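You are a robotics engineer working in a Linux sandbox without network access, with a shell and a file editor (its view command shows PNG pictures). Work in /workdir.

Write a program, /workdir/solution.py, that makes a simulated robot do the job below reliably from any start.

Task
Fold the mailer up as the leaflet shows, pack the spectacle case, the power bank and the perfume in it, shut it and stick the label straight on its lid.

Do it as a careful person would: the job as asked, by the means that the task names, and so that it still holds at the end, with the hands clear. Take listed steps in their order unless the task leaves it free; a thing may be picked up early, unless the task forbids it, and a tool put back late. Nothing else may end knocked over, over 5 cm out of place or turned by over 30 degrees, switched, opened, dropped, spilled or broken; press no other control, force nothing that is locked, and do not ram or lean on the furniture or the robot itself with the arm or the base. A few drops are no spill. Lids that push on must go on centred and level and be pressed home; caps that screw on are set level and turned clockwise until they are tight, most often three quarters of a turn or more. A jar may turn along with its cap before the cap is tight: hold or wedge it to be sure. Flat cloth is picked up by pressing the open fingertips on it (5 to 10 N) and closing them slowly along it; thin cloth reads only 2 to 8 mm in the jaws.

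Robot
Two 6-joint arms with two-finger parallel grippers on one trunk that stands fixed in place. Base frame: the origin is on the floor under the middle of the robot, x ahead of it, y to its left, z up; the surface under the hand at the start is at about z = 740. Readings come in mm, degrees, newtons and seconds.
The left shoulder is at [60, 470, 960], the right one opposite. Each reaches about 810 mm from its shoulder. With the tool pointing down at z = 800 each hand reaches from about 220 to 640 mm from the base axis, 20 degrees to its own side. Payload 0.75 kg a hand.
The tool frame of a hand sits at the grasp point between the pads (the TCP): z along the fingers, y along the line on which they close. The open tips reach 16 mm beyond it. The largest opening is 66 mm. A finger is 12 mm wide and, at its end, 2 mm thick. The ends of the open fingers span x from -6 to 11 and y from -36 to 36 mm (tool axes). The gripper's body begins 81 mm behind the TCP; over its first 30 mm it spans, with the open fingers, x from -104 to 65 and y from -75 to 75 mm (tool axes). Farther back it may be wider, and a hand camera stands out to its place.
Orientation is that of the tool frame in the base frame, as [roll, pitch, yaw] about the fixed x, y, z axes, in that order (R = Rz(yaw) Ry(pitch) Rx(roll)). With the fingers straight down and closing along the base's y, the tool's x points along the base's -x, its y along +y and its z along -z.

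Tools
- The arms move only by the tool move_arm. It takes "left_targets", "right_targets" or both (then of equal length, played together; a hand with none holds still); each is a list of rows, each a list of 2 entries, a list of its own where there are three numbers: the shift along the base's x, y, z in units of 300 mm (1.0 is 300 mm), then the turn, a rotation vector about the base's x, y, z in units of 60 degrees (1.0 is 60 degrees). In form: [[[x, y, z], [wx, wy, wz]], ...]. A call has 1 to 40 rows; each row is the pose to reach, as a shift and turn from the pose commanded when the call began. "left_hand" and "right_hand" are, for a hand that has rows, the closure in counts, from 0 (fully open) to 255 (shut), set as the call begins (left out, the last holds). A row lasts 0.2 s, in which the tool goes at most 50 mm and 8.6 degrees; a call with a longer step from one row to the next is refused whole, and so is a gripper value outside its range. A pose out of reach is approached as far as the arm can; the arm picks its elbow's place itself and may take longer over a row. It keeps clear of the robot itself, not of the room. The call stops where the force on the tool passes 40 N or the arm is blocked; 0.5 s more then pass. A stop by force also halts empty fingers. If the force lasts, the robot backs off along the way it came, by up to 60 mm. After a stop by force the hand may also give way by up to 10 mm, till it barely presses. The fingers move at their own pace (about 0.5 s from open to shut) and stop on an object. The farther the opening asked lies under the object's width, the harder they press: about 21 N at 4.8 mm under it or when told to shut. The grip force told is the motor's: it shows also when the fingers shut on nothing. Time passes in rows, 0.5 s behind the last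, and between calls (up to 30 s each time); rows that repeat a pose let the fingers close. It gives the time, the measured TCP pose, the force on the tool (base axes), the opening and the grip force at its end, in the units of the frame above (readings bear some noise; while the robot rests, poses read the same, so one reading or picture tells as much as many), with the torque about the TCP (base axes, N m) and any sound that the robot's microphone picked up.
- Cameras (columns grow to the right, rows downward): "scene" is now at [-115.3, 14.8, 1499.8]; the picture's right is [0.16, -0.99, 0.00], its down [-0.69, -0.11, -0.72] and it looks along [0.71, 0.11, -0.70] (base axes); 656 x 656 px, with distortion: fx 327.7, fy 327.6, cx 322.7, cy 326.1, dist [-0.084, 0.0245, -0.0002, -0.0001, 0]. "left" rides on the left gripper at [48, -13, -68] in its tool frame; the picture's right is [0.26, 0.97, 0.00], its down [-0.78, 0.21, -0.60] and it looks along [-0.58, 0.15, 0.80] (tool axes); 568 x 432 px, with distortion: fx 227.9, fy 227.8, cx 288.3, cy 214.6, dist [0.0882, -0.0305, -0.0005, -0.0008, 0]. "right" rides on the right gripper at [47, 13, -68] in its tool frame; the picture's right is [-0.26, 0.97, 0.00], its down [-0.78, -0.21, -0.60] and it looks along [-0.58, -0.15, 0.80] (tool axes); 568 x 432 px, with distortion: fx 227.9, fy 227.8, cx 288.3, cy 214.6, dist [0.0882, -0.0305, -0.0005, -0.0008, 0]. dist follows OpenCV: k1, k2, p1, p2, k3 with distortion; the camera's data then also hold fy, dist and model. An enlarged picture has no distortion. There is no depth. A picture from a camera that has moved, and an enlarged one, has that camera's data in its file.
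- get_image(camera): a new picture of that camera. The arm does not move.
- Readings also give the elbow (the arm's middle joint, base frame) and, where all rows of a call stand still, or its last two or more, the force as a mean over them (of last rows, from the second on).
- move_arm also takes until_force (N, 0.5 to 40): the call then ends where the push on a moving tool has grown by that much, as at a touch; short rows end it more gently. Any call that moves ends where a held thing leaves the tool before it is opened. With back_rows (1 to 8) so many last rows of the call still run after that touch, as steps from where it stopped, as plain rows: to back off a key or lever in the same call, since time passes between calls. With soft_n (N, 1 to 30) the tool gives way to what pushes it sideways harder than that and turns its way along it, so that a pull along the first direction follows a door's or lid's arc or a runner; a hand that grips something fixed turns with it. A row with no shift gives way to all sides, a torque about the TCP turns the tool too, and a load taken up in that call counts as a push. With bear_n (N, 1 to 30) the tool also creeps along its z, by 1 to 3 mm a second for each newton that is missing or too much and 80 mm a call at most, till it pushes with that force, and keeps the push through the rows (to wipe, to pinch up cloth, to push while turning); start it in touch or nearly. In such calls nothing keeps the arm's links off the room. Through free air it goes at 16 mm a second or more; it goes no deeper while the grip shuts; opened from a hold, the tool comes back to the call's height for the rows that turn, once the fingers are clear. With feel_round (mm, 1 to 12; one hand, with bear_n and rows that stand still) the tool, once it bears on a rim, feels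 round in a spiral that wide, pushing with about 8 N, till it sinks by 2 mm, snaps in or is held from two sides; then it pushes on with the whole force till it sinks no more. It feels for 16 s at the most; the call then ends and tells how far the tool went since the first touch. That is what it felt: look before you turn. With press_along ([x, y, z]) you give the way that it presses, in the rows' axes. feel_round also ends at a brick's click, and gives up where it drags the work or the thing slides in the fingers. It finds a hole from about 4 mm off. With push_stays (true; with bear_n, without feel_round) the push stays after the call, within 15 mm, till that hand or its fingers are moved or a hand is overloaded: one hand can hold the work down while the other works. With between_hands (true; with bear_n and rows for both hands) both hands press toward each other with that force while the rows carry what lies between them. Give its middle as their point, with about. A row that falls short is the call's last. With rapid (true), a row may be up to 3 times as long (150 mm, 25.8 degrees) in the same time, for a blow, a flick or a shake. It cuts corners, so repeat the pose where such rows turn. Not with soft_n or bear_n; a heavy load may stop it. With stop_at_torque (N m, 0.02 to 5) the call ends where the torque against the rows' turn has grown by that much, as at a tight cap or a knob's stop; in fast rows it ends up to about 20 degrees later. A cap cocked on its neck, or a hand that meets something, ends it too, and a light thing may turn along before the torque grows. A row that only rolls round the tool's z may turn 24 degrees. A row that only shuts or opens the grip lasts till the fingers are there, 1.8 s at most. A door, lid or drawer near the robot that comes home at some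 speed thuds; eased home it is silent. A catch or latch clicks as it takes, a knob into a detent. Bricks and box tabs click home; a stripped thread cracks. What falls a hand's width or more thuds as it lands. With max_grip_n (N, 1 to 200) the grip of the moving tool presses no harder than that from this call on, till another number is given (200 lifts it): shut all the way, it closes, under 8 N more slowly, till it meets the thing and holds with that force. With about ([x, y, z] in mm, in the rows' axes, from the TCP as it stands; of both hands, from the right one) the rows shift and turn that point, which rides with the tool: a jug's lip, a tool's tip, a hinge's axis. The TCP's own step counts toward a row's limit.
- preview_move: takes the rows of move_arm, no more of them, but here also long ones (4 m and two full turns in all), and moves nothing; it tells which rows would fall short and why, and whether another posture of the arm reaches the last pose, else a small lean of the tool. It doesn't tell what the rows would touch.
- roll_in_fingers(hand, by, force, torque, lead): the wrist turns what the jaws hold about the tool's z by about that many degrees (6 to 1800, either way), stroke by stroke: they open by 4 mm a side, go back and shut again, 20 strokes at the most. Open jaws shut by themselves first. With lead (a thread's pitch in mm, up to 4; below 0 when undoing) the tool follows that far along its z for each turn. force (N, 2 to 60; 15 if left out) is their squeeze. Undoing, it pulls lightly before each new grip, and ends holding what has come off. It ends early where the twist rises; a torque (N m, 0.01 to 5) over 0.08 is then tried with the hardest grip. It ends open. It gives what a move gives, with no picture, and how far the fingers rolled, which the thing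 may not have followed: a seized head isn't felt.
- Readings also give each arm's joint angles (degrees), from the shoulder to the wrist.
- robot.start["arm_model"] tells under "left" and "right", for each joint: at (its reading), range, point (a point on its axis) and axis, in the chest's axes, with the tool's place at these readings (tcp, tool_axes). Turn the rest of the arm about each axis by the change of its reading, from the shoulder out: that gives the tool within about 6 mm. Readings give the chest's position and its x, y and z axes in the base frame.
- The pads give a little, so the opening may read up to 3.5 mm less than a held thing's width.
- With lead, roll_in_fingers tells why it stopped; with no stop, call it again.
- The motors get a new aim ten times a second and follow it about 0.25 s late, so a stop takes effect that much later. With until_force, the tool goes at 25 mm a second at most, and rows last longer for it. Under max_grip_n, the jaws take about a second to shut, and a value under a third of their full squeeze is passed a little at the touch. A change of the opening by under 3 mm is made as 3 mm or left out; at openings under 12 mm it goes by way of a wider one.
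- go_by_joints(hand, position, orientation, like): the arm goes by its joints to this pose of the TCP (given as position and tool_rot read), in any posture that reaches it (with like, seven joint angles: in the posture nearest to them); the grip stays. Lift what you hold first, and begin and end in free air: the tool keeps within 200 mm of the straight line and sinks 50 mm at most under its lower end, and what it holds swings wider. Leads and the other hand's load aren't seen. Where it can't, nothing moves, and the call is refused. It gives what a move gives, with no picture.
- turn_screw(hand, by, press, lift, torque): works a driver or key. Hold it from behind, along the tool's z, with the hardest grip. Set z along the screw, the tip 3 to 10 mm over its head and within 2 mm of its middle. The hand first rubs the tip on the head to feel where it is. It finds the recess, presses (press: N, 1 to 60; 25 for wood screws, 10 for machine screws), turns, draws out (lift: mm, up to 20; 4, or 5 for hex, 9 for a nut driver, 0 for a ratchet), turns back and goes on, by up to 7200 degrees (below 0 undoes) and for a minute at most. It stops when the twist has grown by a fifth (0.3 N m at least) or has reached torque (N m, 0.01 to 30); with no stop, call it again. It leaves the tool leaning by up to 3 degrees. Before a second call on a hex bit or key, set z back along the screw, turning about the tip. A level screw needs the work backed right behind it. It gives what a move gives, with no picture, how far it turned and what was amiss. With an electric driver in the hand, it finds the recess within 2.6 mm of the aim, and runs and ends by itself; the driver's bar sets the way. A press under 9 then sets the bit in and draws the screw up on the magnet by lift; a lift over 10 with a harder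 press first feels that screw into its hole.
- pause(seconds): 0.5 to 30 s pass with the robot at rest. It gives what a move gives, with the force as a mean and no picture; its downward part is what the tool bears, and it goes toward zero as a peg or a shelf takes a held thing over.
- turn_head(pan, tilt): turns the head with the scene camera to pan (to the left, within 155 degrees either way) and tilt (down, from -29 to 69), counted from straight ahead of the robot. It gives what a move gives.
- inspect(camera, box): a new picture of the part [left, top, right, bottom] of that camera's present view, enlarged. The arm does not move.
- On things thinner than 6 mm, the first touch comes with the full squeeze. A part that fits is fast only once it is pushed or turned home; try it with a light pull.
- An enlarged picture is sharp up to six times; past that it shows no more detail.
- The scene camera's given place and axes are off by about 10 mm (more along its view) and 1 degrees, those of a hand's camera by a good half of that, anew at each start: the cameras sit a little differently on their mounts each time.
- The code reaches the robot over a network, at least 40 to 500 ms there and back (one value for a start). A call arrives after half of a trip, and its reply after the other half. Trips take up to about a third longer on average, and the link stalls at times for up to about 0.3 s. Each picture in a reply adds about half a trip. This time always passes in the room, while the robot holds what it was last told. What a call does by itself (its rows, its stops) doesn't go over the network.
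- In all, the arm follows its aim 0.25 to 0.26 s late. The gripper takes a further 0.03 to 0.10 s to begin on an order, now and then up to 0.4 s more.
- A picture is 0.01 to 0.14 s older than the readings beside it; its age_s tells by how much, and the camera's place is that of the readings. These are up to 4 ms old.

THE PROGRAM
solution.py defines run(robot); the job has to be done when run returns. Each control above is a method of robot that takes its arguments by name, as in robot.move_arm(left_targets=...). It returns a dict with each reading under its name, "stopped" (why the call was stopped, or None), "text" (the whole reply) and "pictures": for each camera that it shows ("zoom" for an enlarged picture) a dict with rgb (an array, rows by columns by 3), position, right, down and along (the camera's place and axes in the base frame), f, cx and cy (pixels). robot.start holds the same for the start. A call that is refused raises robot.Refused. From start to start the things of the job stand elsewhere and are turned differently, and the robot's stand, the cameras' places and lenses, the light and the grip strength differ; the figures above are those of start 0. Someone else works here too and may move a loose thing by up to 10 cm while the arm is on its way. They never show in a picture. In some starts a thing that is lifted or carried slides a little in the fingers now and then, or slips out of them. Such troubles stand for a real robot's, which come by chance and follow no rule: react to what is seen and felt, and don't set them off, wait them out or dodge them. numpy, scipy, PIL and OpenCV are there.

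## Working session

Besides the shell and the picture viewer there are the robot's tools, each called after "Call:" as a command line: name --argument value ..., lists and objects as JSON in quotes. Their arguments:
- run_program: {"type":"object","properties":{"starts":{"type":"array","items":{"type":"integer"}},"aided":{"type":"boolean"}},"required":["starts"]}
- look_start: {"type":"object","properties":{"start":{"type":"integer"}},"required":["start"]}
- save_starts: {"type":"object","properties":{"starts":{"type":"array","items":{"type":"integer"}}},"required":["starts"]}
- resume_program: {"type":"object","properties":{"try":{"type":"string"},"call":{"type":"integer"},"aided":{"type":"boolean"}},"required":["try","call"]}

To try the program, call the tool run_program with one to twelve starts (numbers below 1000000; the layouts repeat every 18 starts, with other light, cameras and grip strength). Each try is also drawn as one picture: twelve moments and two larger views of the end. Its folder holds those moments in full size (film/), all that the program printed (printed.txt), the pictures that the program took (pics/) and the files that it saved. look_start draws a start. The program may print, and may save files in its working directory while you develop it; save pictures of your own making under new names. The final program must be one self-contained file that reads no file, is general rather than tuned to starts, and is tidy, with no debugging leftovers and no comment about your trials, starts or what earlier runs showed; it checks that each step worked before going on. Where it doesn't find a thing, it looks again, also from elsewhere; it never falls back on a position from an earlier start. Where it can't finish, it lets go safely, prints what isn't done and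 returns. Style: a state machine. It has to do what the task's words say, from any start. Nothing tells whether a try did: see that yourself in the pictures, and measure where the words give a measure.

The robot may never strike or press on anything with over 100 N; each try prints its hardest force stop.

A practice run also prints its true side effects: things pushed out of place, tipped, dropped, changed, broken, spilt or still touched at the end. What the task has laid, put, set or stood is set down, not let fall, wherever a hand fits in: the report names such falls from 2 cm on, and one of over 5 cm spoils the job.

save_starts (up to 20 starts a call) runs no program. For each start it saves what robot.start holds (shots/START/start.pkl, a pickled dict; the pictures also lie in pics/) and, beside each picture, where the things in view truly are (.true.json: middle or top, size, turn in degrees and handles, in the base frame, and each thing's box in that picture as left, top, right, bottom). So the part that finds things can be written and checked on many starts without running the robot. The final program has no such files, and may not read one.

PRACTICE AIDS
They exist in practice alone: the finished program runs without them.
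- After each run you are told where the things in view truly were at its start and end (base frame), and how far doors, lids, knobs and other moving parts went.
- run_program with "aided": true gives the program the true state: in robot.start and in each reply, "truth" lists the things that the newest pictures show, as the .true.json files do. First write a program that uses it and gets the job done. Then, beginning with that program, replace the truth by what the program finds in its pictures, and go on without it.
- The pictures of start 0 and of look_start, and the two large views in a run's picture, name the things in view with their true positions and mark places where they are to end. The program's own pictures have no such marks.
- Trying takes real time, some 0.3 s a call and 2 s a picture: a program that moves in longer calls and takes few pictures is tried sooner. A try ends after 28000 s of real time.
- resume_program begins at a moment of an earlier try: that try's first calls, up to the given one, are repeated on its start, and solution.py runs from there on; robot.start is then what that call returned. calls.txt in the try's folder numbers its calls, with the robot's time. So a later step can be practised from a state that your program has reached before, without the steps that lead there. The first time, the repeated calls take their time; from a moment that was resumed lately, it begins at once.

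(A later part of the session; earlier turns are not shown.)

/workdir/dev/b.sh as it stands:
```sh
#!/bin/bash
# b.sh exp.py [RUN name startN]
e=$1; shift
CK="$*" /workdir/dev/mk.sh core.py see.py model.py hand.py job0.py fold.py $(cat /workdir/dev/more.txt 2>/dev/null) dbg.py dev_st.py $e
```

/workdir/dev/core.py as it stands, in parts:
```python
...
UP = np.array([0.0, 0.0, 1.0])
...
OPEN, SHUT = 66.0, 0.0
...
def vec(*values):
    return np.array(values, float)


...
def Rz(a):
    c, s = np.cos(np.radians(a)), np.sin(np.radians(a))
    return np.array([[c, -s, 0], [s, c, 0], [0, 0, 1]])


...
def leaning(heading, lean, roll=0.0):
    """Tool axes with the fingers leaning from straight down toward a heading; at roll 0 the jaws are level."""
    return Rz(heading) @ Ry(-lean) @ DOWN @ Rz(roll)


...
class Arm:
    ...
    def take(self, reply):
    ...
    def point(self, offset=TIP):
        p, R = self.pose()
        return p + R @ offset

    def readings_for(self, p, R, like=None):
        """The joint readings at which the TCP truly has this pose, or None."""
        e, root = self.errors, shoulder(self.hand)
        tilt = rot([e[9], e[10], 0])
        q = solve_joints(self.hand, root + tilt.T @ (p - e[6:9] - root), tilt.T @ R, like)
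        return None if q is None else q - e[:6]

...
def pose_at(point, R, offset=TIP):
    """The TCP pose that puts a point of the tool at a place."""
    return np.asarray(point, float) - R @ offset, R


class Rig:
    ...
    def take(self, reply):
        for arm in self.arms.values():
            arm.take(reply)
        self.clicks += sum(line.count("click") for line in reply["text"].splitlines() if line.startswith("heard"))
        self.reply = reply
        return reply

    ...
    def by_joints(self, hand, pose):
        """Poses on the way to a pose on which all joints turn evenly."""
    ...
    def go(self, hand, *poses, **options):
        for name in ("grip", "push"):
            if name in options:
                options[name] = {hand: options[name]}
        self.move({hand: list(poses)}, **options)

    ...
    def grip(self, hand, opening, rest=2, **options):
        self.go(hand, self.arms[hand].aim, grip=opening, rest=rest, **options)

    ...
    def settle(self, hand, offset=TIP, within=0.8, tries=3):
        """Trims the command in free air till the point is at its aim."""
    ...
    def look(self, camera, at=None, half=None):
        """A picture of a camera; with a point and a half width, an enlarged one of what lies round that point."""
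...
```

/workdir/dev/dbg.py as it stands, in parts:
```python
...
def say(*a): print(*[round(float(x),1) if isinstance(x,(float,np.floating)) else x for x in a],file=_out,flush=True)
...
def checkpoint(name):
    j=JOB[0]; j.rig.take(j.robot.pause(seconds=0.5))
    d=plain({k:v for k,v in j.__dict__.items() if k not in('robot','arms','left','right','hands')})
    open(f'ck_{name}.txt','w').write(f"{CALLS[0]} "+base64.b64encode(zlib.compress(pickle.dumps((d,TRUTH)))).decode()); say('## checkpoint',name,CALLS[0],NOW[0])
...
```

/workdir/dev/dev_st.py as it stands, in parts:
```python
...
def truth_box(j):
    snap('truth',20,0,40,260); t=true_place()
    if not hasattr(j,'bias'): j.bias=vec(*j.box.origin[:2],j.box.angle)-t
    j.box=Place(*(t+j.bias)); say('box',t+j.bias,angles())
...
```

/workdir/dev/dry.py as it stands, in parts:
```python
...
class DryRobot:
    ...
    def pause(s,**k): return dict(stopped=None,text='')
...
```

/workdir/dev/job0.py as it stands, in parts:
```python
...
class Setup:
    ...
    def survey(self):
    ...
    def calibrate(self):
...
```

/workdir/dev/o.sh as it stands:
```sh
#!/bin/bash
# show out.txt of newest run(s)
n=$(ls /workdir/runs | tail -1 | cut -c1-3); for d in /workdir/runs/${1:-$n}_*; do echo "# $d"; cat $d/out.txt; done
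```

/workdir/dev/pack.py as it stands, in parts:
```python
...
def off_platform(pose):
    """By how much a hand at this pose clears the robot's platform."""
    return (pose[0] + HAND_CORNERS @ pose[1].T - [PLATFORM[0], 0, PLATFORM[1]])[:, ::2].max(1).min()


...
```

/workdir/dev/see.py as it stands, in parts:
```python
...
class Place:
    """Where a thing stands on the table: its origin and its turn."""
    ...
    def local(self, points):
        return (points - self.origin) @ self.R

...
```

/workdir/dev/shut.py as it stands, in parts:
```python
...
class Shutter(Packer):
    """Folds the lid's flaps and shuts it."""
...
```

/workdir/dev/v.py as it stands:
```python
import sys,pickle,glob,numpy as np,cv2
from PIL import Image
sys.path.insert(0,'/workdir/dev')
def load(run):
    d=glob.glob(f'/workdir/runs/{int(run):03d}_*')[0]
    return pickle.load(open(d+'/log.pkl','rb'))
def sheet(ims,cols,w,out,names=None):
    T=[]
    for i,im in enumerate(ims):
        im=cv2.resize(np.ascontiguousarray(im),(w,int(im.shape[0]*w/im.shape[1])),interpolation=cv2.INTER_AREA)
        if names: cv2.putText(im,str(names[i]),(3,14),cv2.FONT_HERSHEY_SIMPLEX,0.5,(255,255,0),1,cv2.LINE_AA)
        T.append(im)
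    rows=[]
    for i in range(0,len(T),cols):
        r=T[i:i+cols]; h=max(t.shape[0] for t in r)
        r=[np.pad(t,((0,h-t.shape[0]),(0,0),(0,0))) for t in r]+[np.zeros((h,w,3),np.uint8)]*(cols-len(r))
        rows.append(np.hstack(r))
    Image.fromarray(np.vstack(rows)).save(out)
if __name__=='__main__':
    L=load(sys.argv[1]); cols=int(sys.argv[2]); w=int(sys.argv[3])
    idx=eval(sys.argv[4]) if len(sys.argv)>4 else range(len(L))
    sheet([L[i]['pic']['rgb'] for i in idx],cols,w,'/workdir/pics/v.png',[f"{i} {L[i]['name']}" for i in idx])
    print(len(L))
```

View /workdir/pics/v.png

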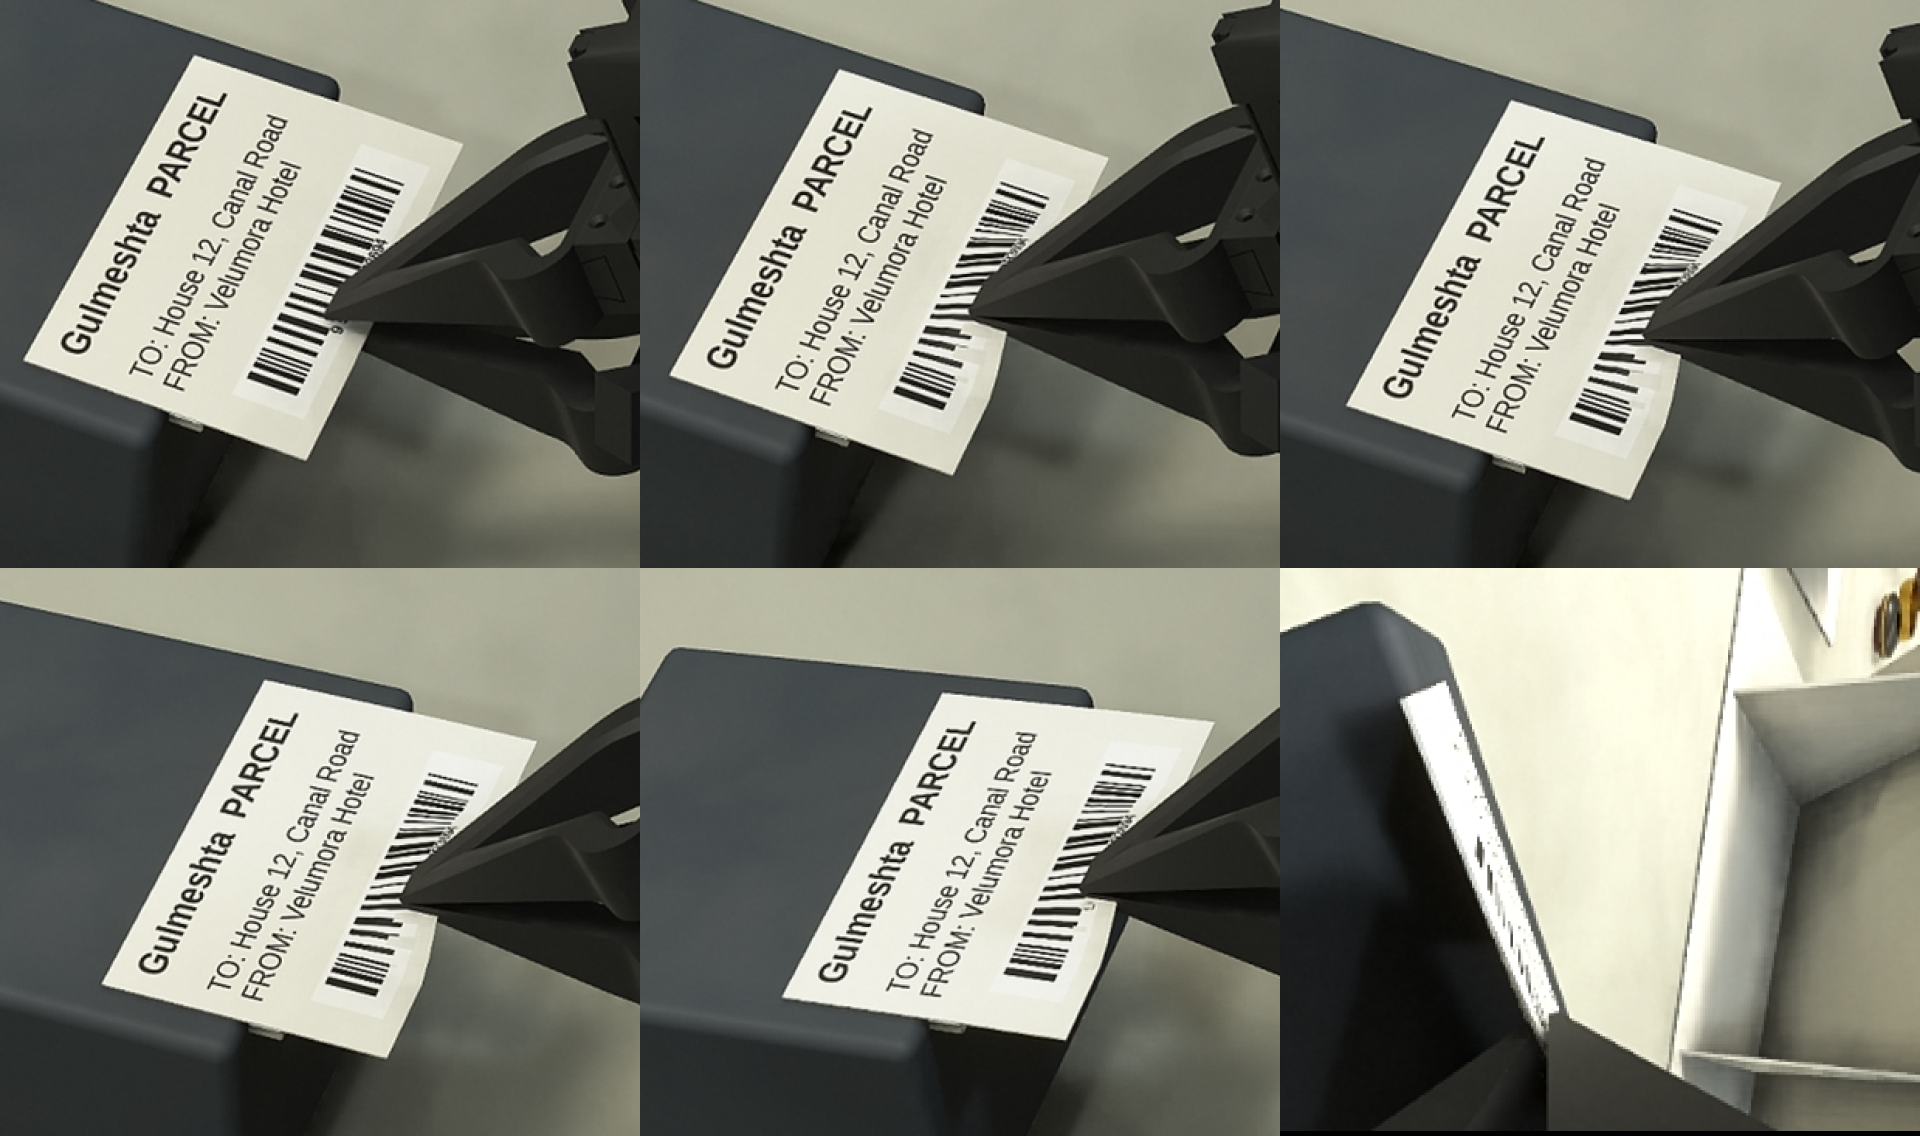

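```bash
cd /workdir/dev; cat dry.py d3.py mk.sh; python3 t26.py 20 | sed -n '2p;7p;10p;14p;17p;18p'
```

```text
# dry-run checker: exec after the solution's code
import sys
np.set_printoptions(precision=0,suppress=True,linewidth=200)
def say(*a): print(*a)
def hand_boxes(g):
    B=[]
    for s in (1,-1):
        for z0 in (16,10,2,-8,-20,-34,-50):
            z1={16:10,10:2,2:-8,-8:-20,-20:-34,-34:-50,-50:-70}[z0]; d=min(66,16-(z0+z1)/2)
            y=sorted([s*(g/2+d*0.12),s*(g/2+2+d*0.39)]); B.append(('finger' if z0<10 else 'tip',(-5-d*0.39,y[0],z1),(5+d*0.39,y[1],z0)))
    return B+[('rail',(-35,-78,-105),(35,78,-70)),('block',(-104,-25,-135),(-35,25,-85)),('cam',(35,-25,-85),(65,25,-60)),('wrist',(-38,-38,-215),(38,38,-105))]
def cloud(pose,g,skip=('tip',)):
    P=[]
    for n,lo,hi in hand_boxes(g):
        if n in skip: continue
        k=2 if n=='finger' else 4
        P.append(np.stack(np.meshgrid(*[np.linspace(a,b,k) for a,b in zip(lo,hi)]),-1).reshape(-1,3))
    return pose[0]+np.vstack(P)@pose[1].T
def dist(P,pose,g,skip=()):
    L=(P-pose[0])@pose[1]; best=(1e9,'')
    for n,lo,hi in hand_boxes(g):
        if n in skip: continue
        d=np.maximum(np.array(lo)-L,L-np.array(hi)); d=np.linalg.norm(np.maximum(d,0),axis=1)+np.minimum(d.max(1),0)
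        if d.min()<best[0]: best=(d.min(),n)
    return best
def panel_points(name):
    poly=np.array(PANELS[name][3],np.float32); lo,hi=poly.min(0),poly.max(0)
    G=np.stack(np.meshgrid(*[np.linspace(a,b,int((b-a)/6)+2) for a,b in zip(lo,hi)]),-1).reshape(-1,2)
    G=np.array([p for p in G if cv2.pointPolygonTest(poly,(float(p[0]),float(p[1])),True)>=-0.1]+list(poly))
    return np.c_[G,np.full(len(G),1.4)]
PP={n:panel_points(n) for n in PANELS}
STATE={'left':{},'right':{}}; DRY=[None]; FRAMES=[]
def state(side=None,**k):
    for h in ([side] if side else HANDS): STATE[h].update({n.replace('_',' '):v for n,v in k.items()})
class DryRobot:
    start=None
    def move_arm(s,**k): s.rows+=len(k.get('left_targets') or k.get('right_targets')); s.calls+=1; return dict(stopped=None,text='')
    def pause(s,**k): return dict(stopped=None,text='')
    rows=0; calls=0
def dry_take(rig,reply):
    return reply
Rig.take=dry_take
_move=Rig.move; _rows=Rig.rows_for
def dry_rows(rig,paths,*a):
    rows=_rows(rig,paths,*a); rig.last_rows=rows; return rows
Rig.rows_for=dry_rows
def dry_move(rig,paths,**k):
    _move(rig,paths,**k); j=DRY[0]; rows=rig.last_rows
    for h in HANDS: rig.arms[h].q=rig.arms[h].aim_q; rig.arms[h].gap=rig.arms[h].opening; rig.arms[h].force=np.zeros(3)
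    f=sys._getframe(1)
    while f.f_code.co_name in('go','shift','grip','both','travel','rise','settle'): f=f.f_back
    for h in paths:
        g=rig.arms[h].opening; Q=np.array([r[h].q for r in rows]); o=OTHER[h]; out={}
        def rec(n,v,w=''):
            if v<out.get(n,(1e9,))[0]: out[n]=(v,w)
        for r in rows[::2]+rows[-1:]:
            P=cloud(r[h].aim,g); Bd=cloud(r[h].aim,g,('tip','finger'))
            rec('table',Bd[:,2].min()-740); rec('platform',np.maximum(P[:,0]-185,P[:,2]-836).min())
            rec('other',dist(P,r[o].aim if o in r else rig.arms[o].aim,rig.arms[o].opening)[0])
            rec('far',640-P[:,0].max())
            rec('feeder',np.maximum(P[:,1]+215,P[:,2]-820).min())
            rec('items',np.maximum(250-P[:,1],P[:,2]-768).min())
            for side in HANDS:
                for n in PANELS:
                    if n in('base','top'): continue
                    W=j.box.at(folded(n,STATE[side],PP[n])*MIRROR[side])
                    if W[:,2].max()<746 or np.linalg.norm(W-r[h].aim[0],axis=1).min()>200: continue
                    d,w=dist(W,r[h].aim,g,('tip',)); rec(side[0]+'.'+n,d+(6 if w=='finger' else 0),w)
        warn=' '.join(f"{n}{'/'+w if w else ''}={v-(6 if w=='finger' else 0):.0f}" for n,(v,w) in out.items() if v<(20 if n=='other' else FINGER_OK if w=='finger' else 5))
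        room=min((Q-JOINT_RANGE[:,0]).min(),(JOINT_RANGE[:,1]-Q).min())
        if room<12: warn+=f' ROOM={room:.0f}'
        if np.abs(Q[:,4]).min()<13: warn+=f' Q5={np.abs(Q[:,4]).min():.0f}'
        if Q[-1,4]<0: warn+=' FLIPPED'
        if Q[:,2].min()<28: warn+=f' STRETCH={Q[:,2].min():.0f}'
        key=(h,tuple(re.sub(r'=.*','',w) for w in warn.split())); same=LAST.get(h)==key; LAST[h]=key
        if (warn and not same) or (VERBOSE and h==list(paths)[0]): print(f"{f.f_code.co_name}:{f.f_lineno} {h[0]} n={len(rows)}",j.box.local(rig.arms[h].point()),Q[-1],warn)
Rig.move=dry_move
VERBOSE=False; LAST={}; FINGER_OK=0
def dry_job(cls,x,y,a=0):
    j=DRY[0]=cls(DryRobot()); j.box=Place(x,y,a)
    for h,arm in j.arms.items():
        arm.aim=(vec(270,440*SIDE[h],1040),DOWN); arm.q=arm.aim_q=arm.readings_for(*arm.aim); arm.commanded=arm.aim; arm.sag*=0
    return j
import sys
exec(''.join(open(f).read() for f in ['core.py','see.py','model.py','hand.py','job0.py','fold.py']+open('more.txt').read().split()+['dry.py']))
NAMES=dict(bw='back',fw='front',fe='front_ear',be='back_ear',ow='outer',wt='top',iw='inner',lid='lid',lw='wing',tf='tuck')
def mark(s,tag,h,off=None,**k):
    if tag.startswith('steer'): a,b=eval(tag[5:]); state(lid=a,tuck=b)
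    if VERBOSE: print('--',tag)
    for n,v in k.items():
        if n in NAMES: state(**{NAMES[n]:v})
        else: state(dict(l='left',r='right')[n[0]],**{NAMES[n[1:]]:v})
RESUME=None; JOB=[None]; SKIP=set(); guarded=lambda f:f; restore=truth_box=checkpoint=angles=snap=st=cam=true_mailer=lambda *a,**k:None
now=lambda n,default=0:default
X0=eval(sys.argv[2])
import re
src=re.sub(r'(\w+)\(robot\); rig',r'dry_job(\1,*X0); rig',open(sys.argv[1]).read())
exec(sys.argv[3] if len(sys.argv)>3 and '(' in sys.argv[3] else ''); VERBOSE=sys.argv[-1]=='v'
exec(src); Folder.mark=mark; run(None); print('rows',DRY[0].robot.rows,'calls',DRY[0].robot.calls)
#!/bin/bash
# mk.sh files... ; CK="RUN name" embeds a checkpoint
cd /workdir/dev; cat "$@" > ../solution.py
if [ -n "$CK" ]; then set -- $CK; f=$(ls -d /workdir/runs/$1_${3:-*}/ck_$2.txt | head -1); echo "RESUME='$(cat $f)'" >> ../solution.py; echo "resume $(basename $(dirname $f)) call $(cut -d' ' -f1 $f)"; fi
python3 -m py_compile ../solution.py
1 (459, -283, -24) r-15A:u r-15B:u r0A:u r0B:u r15A:u r15B:u r30A-:u- r30B-:u r45A-:u- r45B-:u- r60A-:u- r60B-:u- r75A:u r75B:u- r90A:u r90B:u
6 (566, -286, 31) r-90A:d r-90B:d r-75A:d r-75B:d r-60A:d r-60B:d r-15A-:u r-15B-:u r0A-:u r0B-:u r15A:u r15B-:u r30A:u- r30B:u r45A:u- r45B:u- r60A:u- r60B:u-
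9 (423, -341, -32) r-60A:d r-60B:d r-15A:u r-15B:u r0A:u r0B:u r15A:u r15B:u r30A:u- r30B:u r45A-:u- r45B-:u- r60A-:u- r60B-:u- r75A:u r75B:u- r90A:u r90B:u
13 (500, -374, 10) r-90A:d r-90B:d r-75A:d r-75B:d r-60A:d r-60B:d r-15A-:u r-15B-:u r0A-:u r0B-:u r15A-:u r15B-:u r30A:u- r30B:u
16 (488, -305, -23) r-15A:u r-15B:u r0A:u r0B:u r15A:u r15B:u r30A-:u- r30B-:u r45A-:u- r45B-:u- r60A-:u- r60B-:u- r75A:u r75B:u- r90A:u r90B:u
17 (471, -312, 36) r-90A:d r-90B:d r-75A:d r-75B:d r-60A:d r-60B:d r-15A-:u r-15B-:u r0A-:u r0B-:u r15A:u r15B:u r30A:u- r30B:u r45A:u- r45B:u- r60A:u- r60B:u- r75A:u r75B:u- r90A:u r90B:u
```

```bash
cd /workdir/dev; cat > e32.py <<'E'
def lab_st(tag,at,half=90):
    j=JOB[0]; j.rig.look('scene',at,half,name=tag); t=TRUTH['label']; a=j.arms['right']; f=TRUTH['label feeder']
    rel=Place(*f['centre'][:2],f['yaw']+90,815).local(vec(*t['centre']))
    say(tag,'tip',j.lab.local(a.point()),'F',j.lab.R.T@a.force,'g',a.gap,'rel',rel,t['yaw'],t['tilt'],t['foot_top_z'],'feeder',j.lab.local(vec(*f['centre'])),f['tilt'])
    return np.linalg.norm(rel-vec(-50,0,0))>14
TESTS={459:(0,20,(-22,0,0),[[(-4,0,0),(-8,0,0),(-13,0,0),(-20,0,0),(-30,0,0),(0,0,0)],[(-4,0,-4),(-8,0,-8),(-12,0,-14),(0,0,0)]]),
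       423:(0,20,(-22,0,0),[[(2,0,5),(6,0,9),(12,0,13),(20,0,16),(30,0,20),(42,0,24),(55,0,30),(70,0,40)]]),
       488:(90,11,(-23,-42,0),[[(0,0,4),(0,2,8),(0,5,14),(2,10,22),(4,20,30),(6,32,36),(8,50,44),(8,70,52)]])}
@guarded
def run(robot):
    j=JOB[0]=Shutter(robot); rig=j.rig; L,R=j.hands; j.survey(); j.calibrate(); truth_box(j); checkpoint('cal')
    rig.take(robot.turn_head(pan=-25,tilt=55)); rig.look('scene',name='wide'); off=vec(0,0,12)
    t=TRUTH['label']; h,tilt,spot,pulls=TESTS[min(TESTS,key=lambda x:abs(x-t['centre'][0]))]
    j.lab=lab=Place(t['centre'][0]+j.bias[0]*0.5,t['centre'][1]+j.bias[1]*0.5,t['yaw']+90,815)
    Rl=lab.R@leaning(h,90-tilt,90 if h==0 else 270); spot=vec(*spot); way=Rz(h)[:,0]
    def at(by): return pose_at(lab.at(spot+by),Rl,off)
    say(R.arm.readings_for(*at(0*UP)),off_platform(at(-20*way)))
    rig.go('right',*rig.by_joints('right',at(-22*way+90*UP)),at(-22*way+4*UP),grip=26); rig.settle('right')
    rig.go('right',at(0*UP),step=6); rig.settle('right'); lab_st('round',lab.at(-20,0,0))
    rig.grip('right',SHUT,rest=3); lab_st('shut',lab.at(-20,0,0))
    rig.take(robot.pause(seconds=2)); free=lab_st('wait',lab.at(-20,0,0))
    for pull in pulls:
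        for by in pull:
            if free: break
            if np.linalg.norm(R.arm.force)>17 and any(by): continue
            rig.go('right',at(vec(*by)),step=4,rest=1); free=lab_st(str(by),lab.at(-20,0,0))
    if free: rig.go('right',at(vec(-10,0,70))); lab_st('up',lab.at(-20,0,50))
    else: rig.grip('right',26); lab_st('open',lab.at(-20,0,0))
    checkpoint('o')
E
./b.sh e32.py
```

```text
(no output)
```

Call:
run_program --starts '[1,9,16]' --aided true

```text
start 1: the program ran to its end; ended at 111 s after 72 calls; force stops 0; side effects: none; picture: runs/067_start1/film.png
truly, at the start (base frame, mm): mailer middle [346.0, 21.0, 741.0], turned -125.0 degrees; spectacle case middle [302.0, 358.0, 753.0], turned -120.0 degrees; mailer inside top [349.0, 19.0, 743.0], turned -125.0 degrees; power bank middle [488.0, 332.0, 750.0], turned 152.0 degrees; perfume middle [339.0, 470.0, 753.0], turned -4.0 degrees; label middle [459.0, -283.0, 815.0], turned -114.0 degrees; mailer front wall middle [273.0, 73.0, 741.0], turned to 0.0 degrees (shut 90.0, open 0.0); mailer right outer wall middle [271.0, -85.0, 741.0], turned to -0.0 degrees (shut 90.0, open 0.0); mailer right front ear middle [203.0, -26.0, 741.0], turned to -0.0 degrees (shut 90.0, open 0.0); mailer right wall top middle [251.0, -113.0, 741.0], turned to 0.0 degrees (shut 90.0, open 0.0); mailer back wall middle [420.0, -31.0, 741.0], turned to -0.0 degrees (shut 90.0, open 0.0); mailer right back ear middle [349.0, -129.0, 741.0], turned to 0.0 degrees (shut 90.0, open 0.0); mailer right inner wall middle [231.0, -141.0, 741.0], turned to 0.0 degrees (shut 90.0, open 0.0); mailer left front ear middle [343.0, 172.0, 741.0], turned to -0.0 degrees (shut 90.0, open 0.0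); mailer left outer wall middle [421.0, 127.0, 741.0], turned to -0.0 degrees (shut 90.0, open 0.0); mailer left back ear middle [489.0, 69.0, 741.0], turned to 0.0 degrees (shut 90.0, open 0.0)
truly, at the end (base frame, mm): mailer middle [346.0, 21.0, 741.0], turned -125.0 degrees; spectacle case middle [302.0, 358.0, 753.0], turned -120.0 degrees; mailer inside top [349.0, 19.0, 743.0], turned -125.0 degrees; power bank middle [488.0, 332.0, 750.0], turned 152.0 degrees; perfume middle [339.0, 470.0, 753.0], turned -4.0 degrees; label middle [449.0, -278.0, 815.0], turned -111.0 degrees; label feeder middle [496.0, -296.0, 777.0], turned -111.0 degrees; mailer right lid wing middle [429.0, -173.0, 741.0], turned to 0.0 degrees (shut 90.0, open 0.0); mailer right back ear middle [349.0, -129.0, 741.0], turned to 0.0 degrees (shut 90.0, open 0.0); mailer tuck flap middle [562.0, -132.0, 741.0], turned to -0.0 degrees (shut 90.0, open 0.0); mailer lid middle [493.0, -83.0, 741.0], turned to -0.0 degrees (shut 90.0, open 0.0); mailer right inner wall middle [231.0, -141.0, 741.0], turned to 0.0 degrees (shut 90.0, open 0.0); mailer right wall top middle [251.0, -113.0, 741.0], turned to 0.0 degrees (shut 90.0, open 0.0); mailer back wall middle [420.0, -31.0, 741.0], turned to -0.0 degrees (shut 90.0, open 0.0); mailer right outer wall middle [271.0, -85.0, 741.0], turned to -0.0 degrees (shut 90.0, open 0.0); mailer left lid wing middle [557.0, 7.0, 741.0], turned to 0.0 degrees (shut 90.0, open 0.0)
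truly, parts that move: mailer front wall turns from 90 (shut) to 0 (open) degrees: 0 at the start, 0 to 0 on the way, 0 at the end; mailer right outer wall turns from 90 (shut) to 0 (open) degrees: -0 at the start, -0 to -0 on the way, -0 at the end; mailer right front ear turns from 90 (shut) to 0 (open) degrees: -0 at the start, -0 to -0 on the way, -0 at the end; mailer right wall top turns from 90 (shut) to 0 (open) degrees: 0 at the start, 0 to 0 on the way, 0 at the end; mailer back wall turns from 90 (shut) to 0 (open) degrees: -0 at the start, -0 to -0 on the way, -0 at the end; mailer right back ear turns from 90 (shut) to 0 (open) degrees: 0 at the start, 0 to 0 on the way, 0 at the end; mailer right inner wall turns from 90 (shut) to 0 (open) degrees: 0 at the start, 0 to 0 on the way, 0 at the end; mailer left front ear turns from 90 (shut) to 0 (open) degrees: -0 at the start, -0 to -0 on the way, -0 at the end

start 9: the program ran to its end; ended at 96 s after 65 calls; force stops 0; side effects: lp label is still touched; picture: runs/067_start9/film.png
truly, at the start (base frame, mm): mailer middle [306.0, 65.0, 741.0], turned -69.0 degrees; spectacle case middle [258.0, 424.0, 753.0], turned 137.0 degrees; mailer inside top [310.0, 67.0, 743.0], turned -69.0 degrees; power bank middle [503.0, 293.0, 750.0], turned -141.0 degrees; perfume middle [396.0, 396.0, 753.0], turned -116.0 degrees; label middle [423.0, -341.0, 815.0], turned -122.0 degrees; mailer right outer wall middle [354.0, -56.0, 741.0], turned to -0.0 degrees (shut 90.0, open 0.0); mailer right wall top middle [366.0, -88.0, 741.0], turned to 0.0 degrees (shut 90.0, open 0.0); mailer right back ear middle [434.0, -15.0, 741.0], turned to 0.0 degrees (shut 90.0, open 0.0);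 mailer right inner wall middle [379.0, -120.0, 741.0], turned to 0.0 degrees (shut 90.0, open 0.0); mailer right front ear middle [268.0, -80.0, 741.0], turned to -0.0 degrees (shut 90.0, open 0.0); mailer back wall middle [391.0, 98.0, 741.0], turned to -0.0 degrees (shut 90.0, open 0.0); mailer front wall middle [222.0, 32.0, 741.0], turned to 0.0 degrees (shut 90.0, open 0.0); mailer right lid wing middle [514.0, 28.0, 741.0], turned to 0.0 degrees (shut 90.0, open 0.0); mailer lid middle [474.0, 130.0, 741.0], turned to -0.0 degrees (shut 90.0, open 0.0); mailer left outer wall middle [259.0, 186.0, 741.0], turned to -0.0 degrees (shut 90.0, open 0.0)
truly, at the end (base frame, mm): mailer middle [306.0, 65.0, 741.0], turned -69.0 degrees; spectacle case middle [258.0, 424.0, 753.0], turned 137.0 degrees; mailer inside top [310.0, 67.0, 743.0], turned -69.0 degrees; power bank middle [503.0, 293.0, 750.0], turned -141.0 degrees; perfume middle [396.0, 396.0, 753.0], turned -116.0 degrees; label middle [410.0, -343.0, 861.0], turned -119.0 degrees; label feeder middle [430.0, -354.0, 803.0], turned -119.0 degrees; mailer right inner wall middle [379.0, -120.0, 741.0], turned to 0.0 degrees (shut 90.0, open 0.0); mailer right wall top middle [366.0, -88.0, 741.0], turned to 0.0 degrees (shut 90.0, open 0.0); mailer right outer wall middle [354.0, -56.0, 741.0], turned to -0.0 degrees (shut 90.0, open 0.0); mailer right front ear middle [268.0, -80.0, 741.0], turned to -0.0 degrees (shut 90.0, open 0.0); mailer right back ear middle [434.0, -15.0, 741.0], turned to 0.0 degrees (shut 90.0, open 0.0); mailer left inner wall middle [234.0, 251.0, 741.0], turned to 0.0 degrees (shut 90.0, open 0.0); mailer left wall top middle [246.0, 219.0, 741.0], turned to 0.0 degrees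 (shut 90.0, open 0.0); lamp leaflet middle [726.0, -230.0, 873.0], turned 90.0 degrees; mailer left back ear middle [345.0, 210.0, 741.0], turned to 0.0 degrees (shut 90.0, open 0.0)
truly, parts that move: mailer right outer wall turns from 90 (shut) to 0 (open) degrees: -0 at the start, -0 to -0 on the way, -0 at the end; mailer right wall top turns from 90 (shut) to 0 (open) degrees: 0 at the start, 0 to 0 on the way, 0 at the end; mailer right back ear turns from 90 (shut) to 0 (open) degrees: 0 at the start, 0 to 0 on the way, 0 at the end; mailer right inner wall turns from 90 (shut) to 0 (open) degrees: 0 at the start, 0 to 0 on the way, 0 at the end; mailer right front ear turns from 90 (shut) to 0 (open) degrees: -0 at the start, -0 to -0 on the way, -0 at the end; mailer back wall turns from 90 (shut) to 0 (open) degrees: -0 at the start, -0 to -0 on the way, -0 at the end; mailer front wall turns from 90 (shut) to 0 (open) degrees: 0 at the start, 0 to 0 on the way, 0 at the end; mailer right lid wing turns from 90 (shut) to 0 (open) degrees: 0 at the start, 0 to 0 on the way, 0 at the end

start 16: the program ran to its end; ended at 135 s after 73 calls; force stops 0; side effects: lp label is still touched; picture: runs/067_start16/film.png
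truly, at the start (base frame, mm): mailer middle [349.0, 13.0, 741.0], turned -66.0 degrees; spectacle case middle [306.0, 339.0, 753.0], turned 79.0 degrees; mailer inside top [353.0, 15.0, 743.0], turned -66.0 degrees; power bank middle [329.0, 466.0, 750.0], turned -4.0 degrees; perfume middle [436.0, 431.0, 753.0], turned 30.0 degrees; label middle [488.0, -305.0, 815.0], turned -113.0 degrees; mailer right outer wall middle [402.0, -106.0, 741.0], turned to -0.0 degrees (shut 90.0, open 0.0); mailer front wall middle [267.0, -23.0, 741.0], turned to 0.0 degrees (shut 90.0, open 0.0); mailer right front ear middle [316.0, -134.0, 741.0], turned to -0.0 degrees (shut 90.0, open 0.0); mailer right wall top middle [416.0, -138.0, 741.0], turned to 0.0 degrees (shut 90.0, open 0.0); mailer back wall middle [432.0, 50.0, 741.0], turned to -0.0 degrees (shut 90.0, open 0.0); mailer right back ear middle [480.0, -62.0, 741.0], turned to 0.0 degrees (shut 90.0, open 0.0); mailer right inner wall middle [429.0, -169.0, 741.0], turned to 0.0 degrees (shut 90.0, open 0.0); mailer left outer wall middle [297.0, 132.0, 741.0], turned to -0.0 degrees (shut 90.0, open 0.0); mailer left front ear middle [219.0, 88.0, 741.0], turned to -0.0 degrees (shut 90.0, open 0.0); mailer left back ear middle [382.0, 160.0, 741.0], turned to 0.0 degrees (shut 90.0, open 0.0)
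truly, at the end (base frame, mm): mailer middle [349.0, 13.0, 741.0], turned -66.0 degrees; spectacle case middle [306.0, 339.0, 753.0], turned 79.0 degrees; mailer inside top [353.0, 15.0, 743.0], turned -66.0 degrees; power bank middle [329.0, 466.0, 750.0], turned -4.0 degrees; perfume middle [436.0, 431.0, 753.0], turned 30.0 degrees; label middle [475.0, -305.0, 866.0], turned -110.0 degrees; label feeder middle [535.0, -324.0, 777.0], turned -113.0 degrees; mailer right inner wall middle [429.0, -169.0, 741.0], turned to 0.0 degrees (shut 90.0, open 0.0); mailer right wall top middle [416.0, -138.0, 741.0], turned to 0.0 degrees (shut 90.0, open 0.0); mailer right outer wall middle [402.0, -106.0, 741.0], turned to -0.0 degrees (shut 90.0, open 0.0); mailer right front ear middle [316.0, -134.0, 741.0], turned to -0.0 degrees (shut 90.0, open 0.0); mailer right back ear middle [480.0, -62.0, 741.0], turned to 0.0 degrees (shut 90.0, open 0.0); lamp leaflet middle [776.0, -230.0, 873.0], turned 90.0 degrees; mailer right lid wing middle [559.0, -16.0, 741.0], turned to 0.0 degrees (shut 90.0, open 0.0); mailer left inner wall middle [270.0, 196.0, 741.0], turned to 0.0 degrees (shut 90.0, open 0.0); mailer front wall middle [267.0, -23.0, 741.0], turned to 0.0 degrees (shut 90.0, open 0.0)
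truly, parts that move: mailer right outer wall turns from 90 (shut) to 0 (open) degrees: -0 at the start, -0 to -0 on the way, -0 at the end; mailer front wall turns from 90 (shut) to 0 (open) degrees: 0 at the start, 0 to 0 on the way, 0 at the end; mailer right front ear turns from 90 (shut) to 0 (open) degrees: -0 at the start, -0 to -0 on the way, -0 at the end; mailer right wall top turns from 90 (shut) to 0 (open) degrees: 0 at the start, 0 to 0 on the way, 0 at the end; mailer back wall turns from 90 (shut) to 0 (open) degrees: -0 at the start, -0 to -0 on the way, -0 at the end; mailer right back ear turns from 90 (shut) to 0 (open) degrees: 0 at the start, 0 to 0 on the way, 0 at the end; mailer right inner wall turns from 90 (shut) to 0 (open) degrees: 0 at the start, 0 to 0 on the way, 0 at the end; mailer left outer wall turns from 90 (shut) to 0 (open) degrees: -0 at the start, -0 to -0 on the way, -0 at the end
```

```bash
cd /workdir/dev; ./o.sh | cut -c1-220
```

```text
# /workdir/runs/067_start1
cal [0.9 0.9 1.6 1.1 1.7 0.7 0.6 2.3 0.8 1.  1.2 1.  1.3 3.1 0.9 0.6] [351.8  14.9 740. ] -36.4 [346.  21. -35.]
box [351.8  14.9 -36.4] 
## checkpoint cal 42 75.9
[  54.9   35.9  122.5  -92.3   64.7 -112.5] 20.9
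round tip [-17.8   0.8  -1.2] F [-1.1 -0.9  2.5] g 25.9 rel [-49.7   0.9   0. ] -114.0 0 [815.0, 816.0] feeder [ 45.8   0.7 -38. ] 0
shut tip [-17.6   1.6   4.2] F [-5.1 -4.6 13.1] g 0.0 rel [-49.7   0.9   4. ] -114.0 0 [815.0, 823.0] feeder [ 45.8   0.7 -38. ] 0
wait tip [-17.4   1.6   4.1] F [-4.  -3.5 10.2] g 0.0 rel [-49.7   0.9   4. ] -114.0 0 [815.0, 823.0] feeder [ 45.8   0.7 -38. ] 0
(-4, 0, 0) tip [-17.6   1.6   4.2] F [5.3 1.2 6.8] g 0.0 rel [-49.7   0.9   4. ] -114.0 0 [815.0, 823.0] feeder [ 45.8   0.7 -38. ] 0
(-8, 0, 0) tip [-17.9   1.5   4.3] F [10.2  8.9  2.5] g 0.0 rel [-49.7   0.9   4. ] -114.0 0 [815.0, 823.0] feeder [ 45.8   0.7 -38. ] 0
(-13, 0, 0) tip [-19.6   0.6   4.6] F [11.8  9.2  1.3] g 0.0 rel [-50.2   0.4   4. ] -113.0 0 [815.0, 823.0] feeder [ 44.5   1.2 -38. ] 0
(-20, 0, 0) tip [-25.2  -2.4   4.6] F [11.7  6.3  1.2] g 0.3 rel [-50.   -0.1   4. ] -110.0 0 [815.0, 823.0] feeder [ 39.6   2.4 -38. ] 0
(-30, 0, 0) tip [-32.8  -5.    4.7] F [14.6  5.4 -1. ] g 0.3 rel [-49.6  -0.2   4. ] -109.0 0 [815.0, 823.0] feeder [ 32.4   1.3 -38. ] 0
(0, 0, 0) tip [-28.3   1.4   4.2] F [-16.  -16.1  17.4] g 0.3 rel [-50.3  -0.    4. ] -111.0 0 [815.0, 823.0] feeder [ 35.2   4.8 -38. ] 0
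(0, 0, 0) tip [-28.2   1.4   4.1] F [-16.6 -15.3  16.8] g 0.0 rel [-50.3  -0.    4. ] -111.0 0 [815.0, 823.0] feeder [ 35.2   4.8 -38. ] 0
open tip [-18.6  -0.5  -1.6] F [-1.2 -1.7  2.3] g 26.2 rel [-50.3  -0.    0. ] -111.0 0 [815.0, 816.0] feeder [ 35.2   4.8 -38. ] 0
## checkpoint o 72 110.8
real 154 robot 110.8 calls 72
# /workdir/runs/067_start16
cal [1.7 0.9 0.4 1.1 1.1 0.9 1.9 0.6 0.8 1.  1.  1.  1.5 1.2 2.  0.8 0.5] [352.9  14.2 740. ] 23.8 [349.  13.  24.]
box [352.9  14.2  23.8] 
## checkpoint cal 44 93.1
[-10.6  41.1 124.7  99.7  76.1 105.7] 108.6
round tip [-23.  -37.1  -1.3] F [-0.4  0.   0.3] g 25.9 rel [-49.8  -0.5   0. ] -113.0 0 [815.0, 816.0] feeder [ 48.2  -0.8 -38. ] 0
shut tip [-22.9 -36.8   2.2] F [-4.3 -2.6  9.4] g 0.8 rel [-49.8  -0.5   2. ] -113.0 0 [815.0, 818.0] feeder [ 48.2  -0.8 -38. ] 0
wait tip [-22.9 -36.7   2.7] F [-3.4 -2.7  8.9] g 0.4 rel [-50.7  -0.9   2. ] -113.0 0 [815.0, 819.0] feeder [ 49.1  -0.4 -38. ] 0
(0, 0, 4) tip [-23.3 -36.5   5. ] F [ 2.4  3.2 -2.5] g 0.0 rel [-50.7  -0.9   3. ] -113.0 0 [815.0, 822.0] feeder [ 49.1  -0.4 -38. ] 0
(0, 2, 8) tip [-23.3 -36.3   5.9] F [ 4.   1.  -5.6] g 0.0 rel [-50.7  -0.9   4. ] -113.0 0 [815.0, 823.0] feeder [ 49.1  -0.4 -38. ] 0
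(0, 5, 14) tip [-23.2 -35.1  11.3] F [ 2.3 -0.1 -4. ] g 0.0 rel [-50.5   1.4   7. ] -113.0 8 [815.0, 829.0] feeder [ 49.1  -0.4 -38. ] 0
(2, 10, 22) tip [-22.5 -28.8  20. ] F [ 0.2 -0.1 -2.9] g 0.0 rel [-49.3   6.2  11. ] -112.0 13 [815.0, 837.0] feeder [ 49.1  -0.4 -38. ] 0
(4, 20, 30) tip [-17.6 -18.6  29.4] F [ 0.2 -1.3 -2.4] g 0.0 rel [-43.8  16.2  15. ] -112.0 19 [814.0, 846.0] feeder [ 49.1  -0.4 -38. ] 0
up tip [-33.7 -38.7  69.3] F [ 1.2  1.  -2.7] g 0.4 rel [-62.7  -6.   51. ] -110.0 25 [845.0, 886.0] feeder [ 49.1  -0.4 -38. ] 0
## checkpoint o 73 134.6
real 168 robot 134.6 calls 73
# /workdir/runs/067_start9
cal [2.4 0.9 1.4 1.  1.1 1.4 1.1 1.2 0.5 0.9 1.  1.5 1.1 2.6 1.1 0.7] [315.1  65.2 740. ] 20.9 [306.  65.  21.]
box [315.1  65.2  20.9] 
## checkpoint cal 42 69.3
[  54.3   33.6  129.9  -86.8   68.4 -107.3] 20.9
round tip [-18.8   0.3  -1.5] F [-0.4 -1.7  0.9] g 25.9 rel [-49.9   0.6   0. ] -122.0 0 [815.0, 816.0] feeder [ 46.1  -3.1 -38. ] 0
shut tip [-18.6   0.3   3.1] F [-3.8 -6.5 13.2] g 0.0 rel [-49.9   0.6   4. ] -122.0 0 [815.0, 823.0] feeder [ 46.1  -3.1 -38. ] 0
wait tip [-18.7   0.4   3.1] F [-4.6 -6.3 14.6] g 0.0 rel [-49.9   0.6   4. ] -122.0 0 [815.0, 823.0] feeder [ 46.1  -3.1 -38. ] 0
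(2, 0, 5) tip [-18.5   0.4   3.6] F [-5.5 -3.3 -2.2] g 0.0 rel [-49.9   0.6   4. ] -122.0 0 [815.0, 823.0] feeder [ 46.1  -3.1 -38. ] 0
(6, 0, 9) tip [-18.4   0.4   3.8] F [-7.2 -0.8 -7.4] g 0.0 rel [-49.9   0.6   4. ] -122.0 0 [815.0, 824.0] feeder [ 46.1  -3.1 -38. ] 0
(12, 0, 13) tip [-17.1   0.5   5.2] F [-11.5  -3.2  -6.4] g 0.0 rel [-50.2  -0.7   6. ] -122.0 1 [816.0, 825.0] feeder [ 47.   -2.6 -37. ] 1
(20, 0, 16) tip [-12.7   3.3  10. ] F [-14.8  -5.1  -3.2] g 0.0 rel [-47.7   0.   10. ] -123.0 3 [819.0, 830.0] feeder [ 48.7  -1.5 -34. ] 3
(30, 0, 20) tip [-3.8  8.2 15. ] F [-13.6  -3.3  -3.1] g 0.0 rel [-46.    0.3  14. ] -124.0 6 [822.0, 835.0] feeder [ 56.    1.9 -32. ] 6
up tip [-27.5  -8.2  54.8] F [  3.3   4.3 -20.1] g 0.0 rel [-23.7  -0.6  46. ] -119.0 31 [844.0, 878.0] feeder [  9.9  -9.3 -13. ] 31
## checkpoint o 65 96.4
real 132 robot 96.4 calls 65
```

```bash
cd /workdir/dev
sed -i "s#def load(run):#def load(run):\n    if '_' in str(run): return pickle.load(open(f'/workdir/runs/{run}/log.pkl','rb'))#" v.py; python3 v.py 067_start16 4 480 "range(len(L)-10,len(L))"
```

```text
30
```

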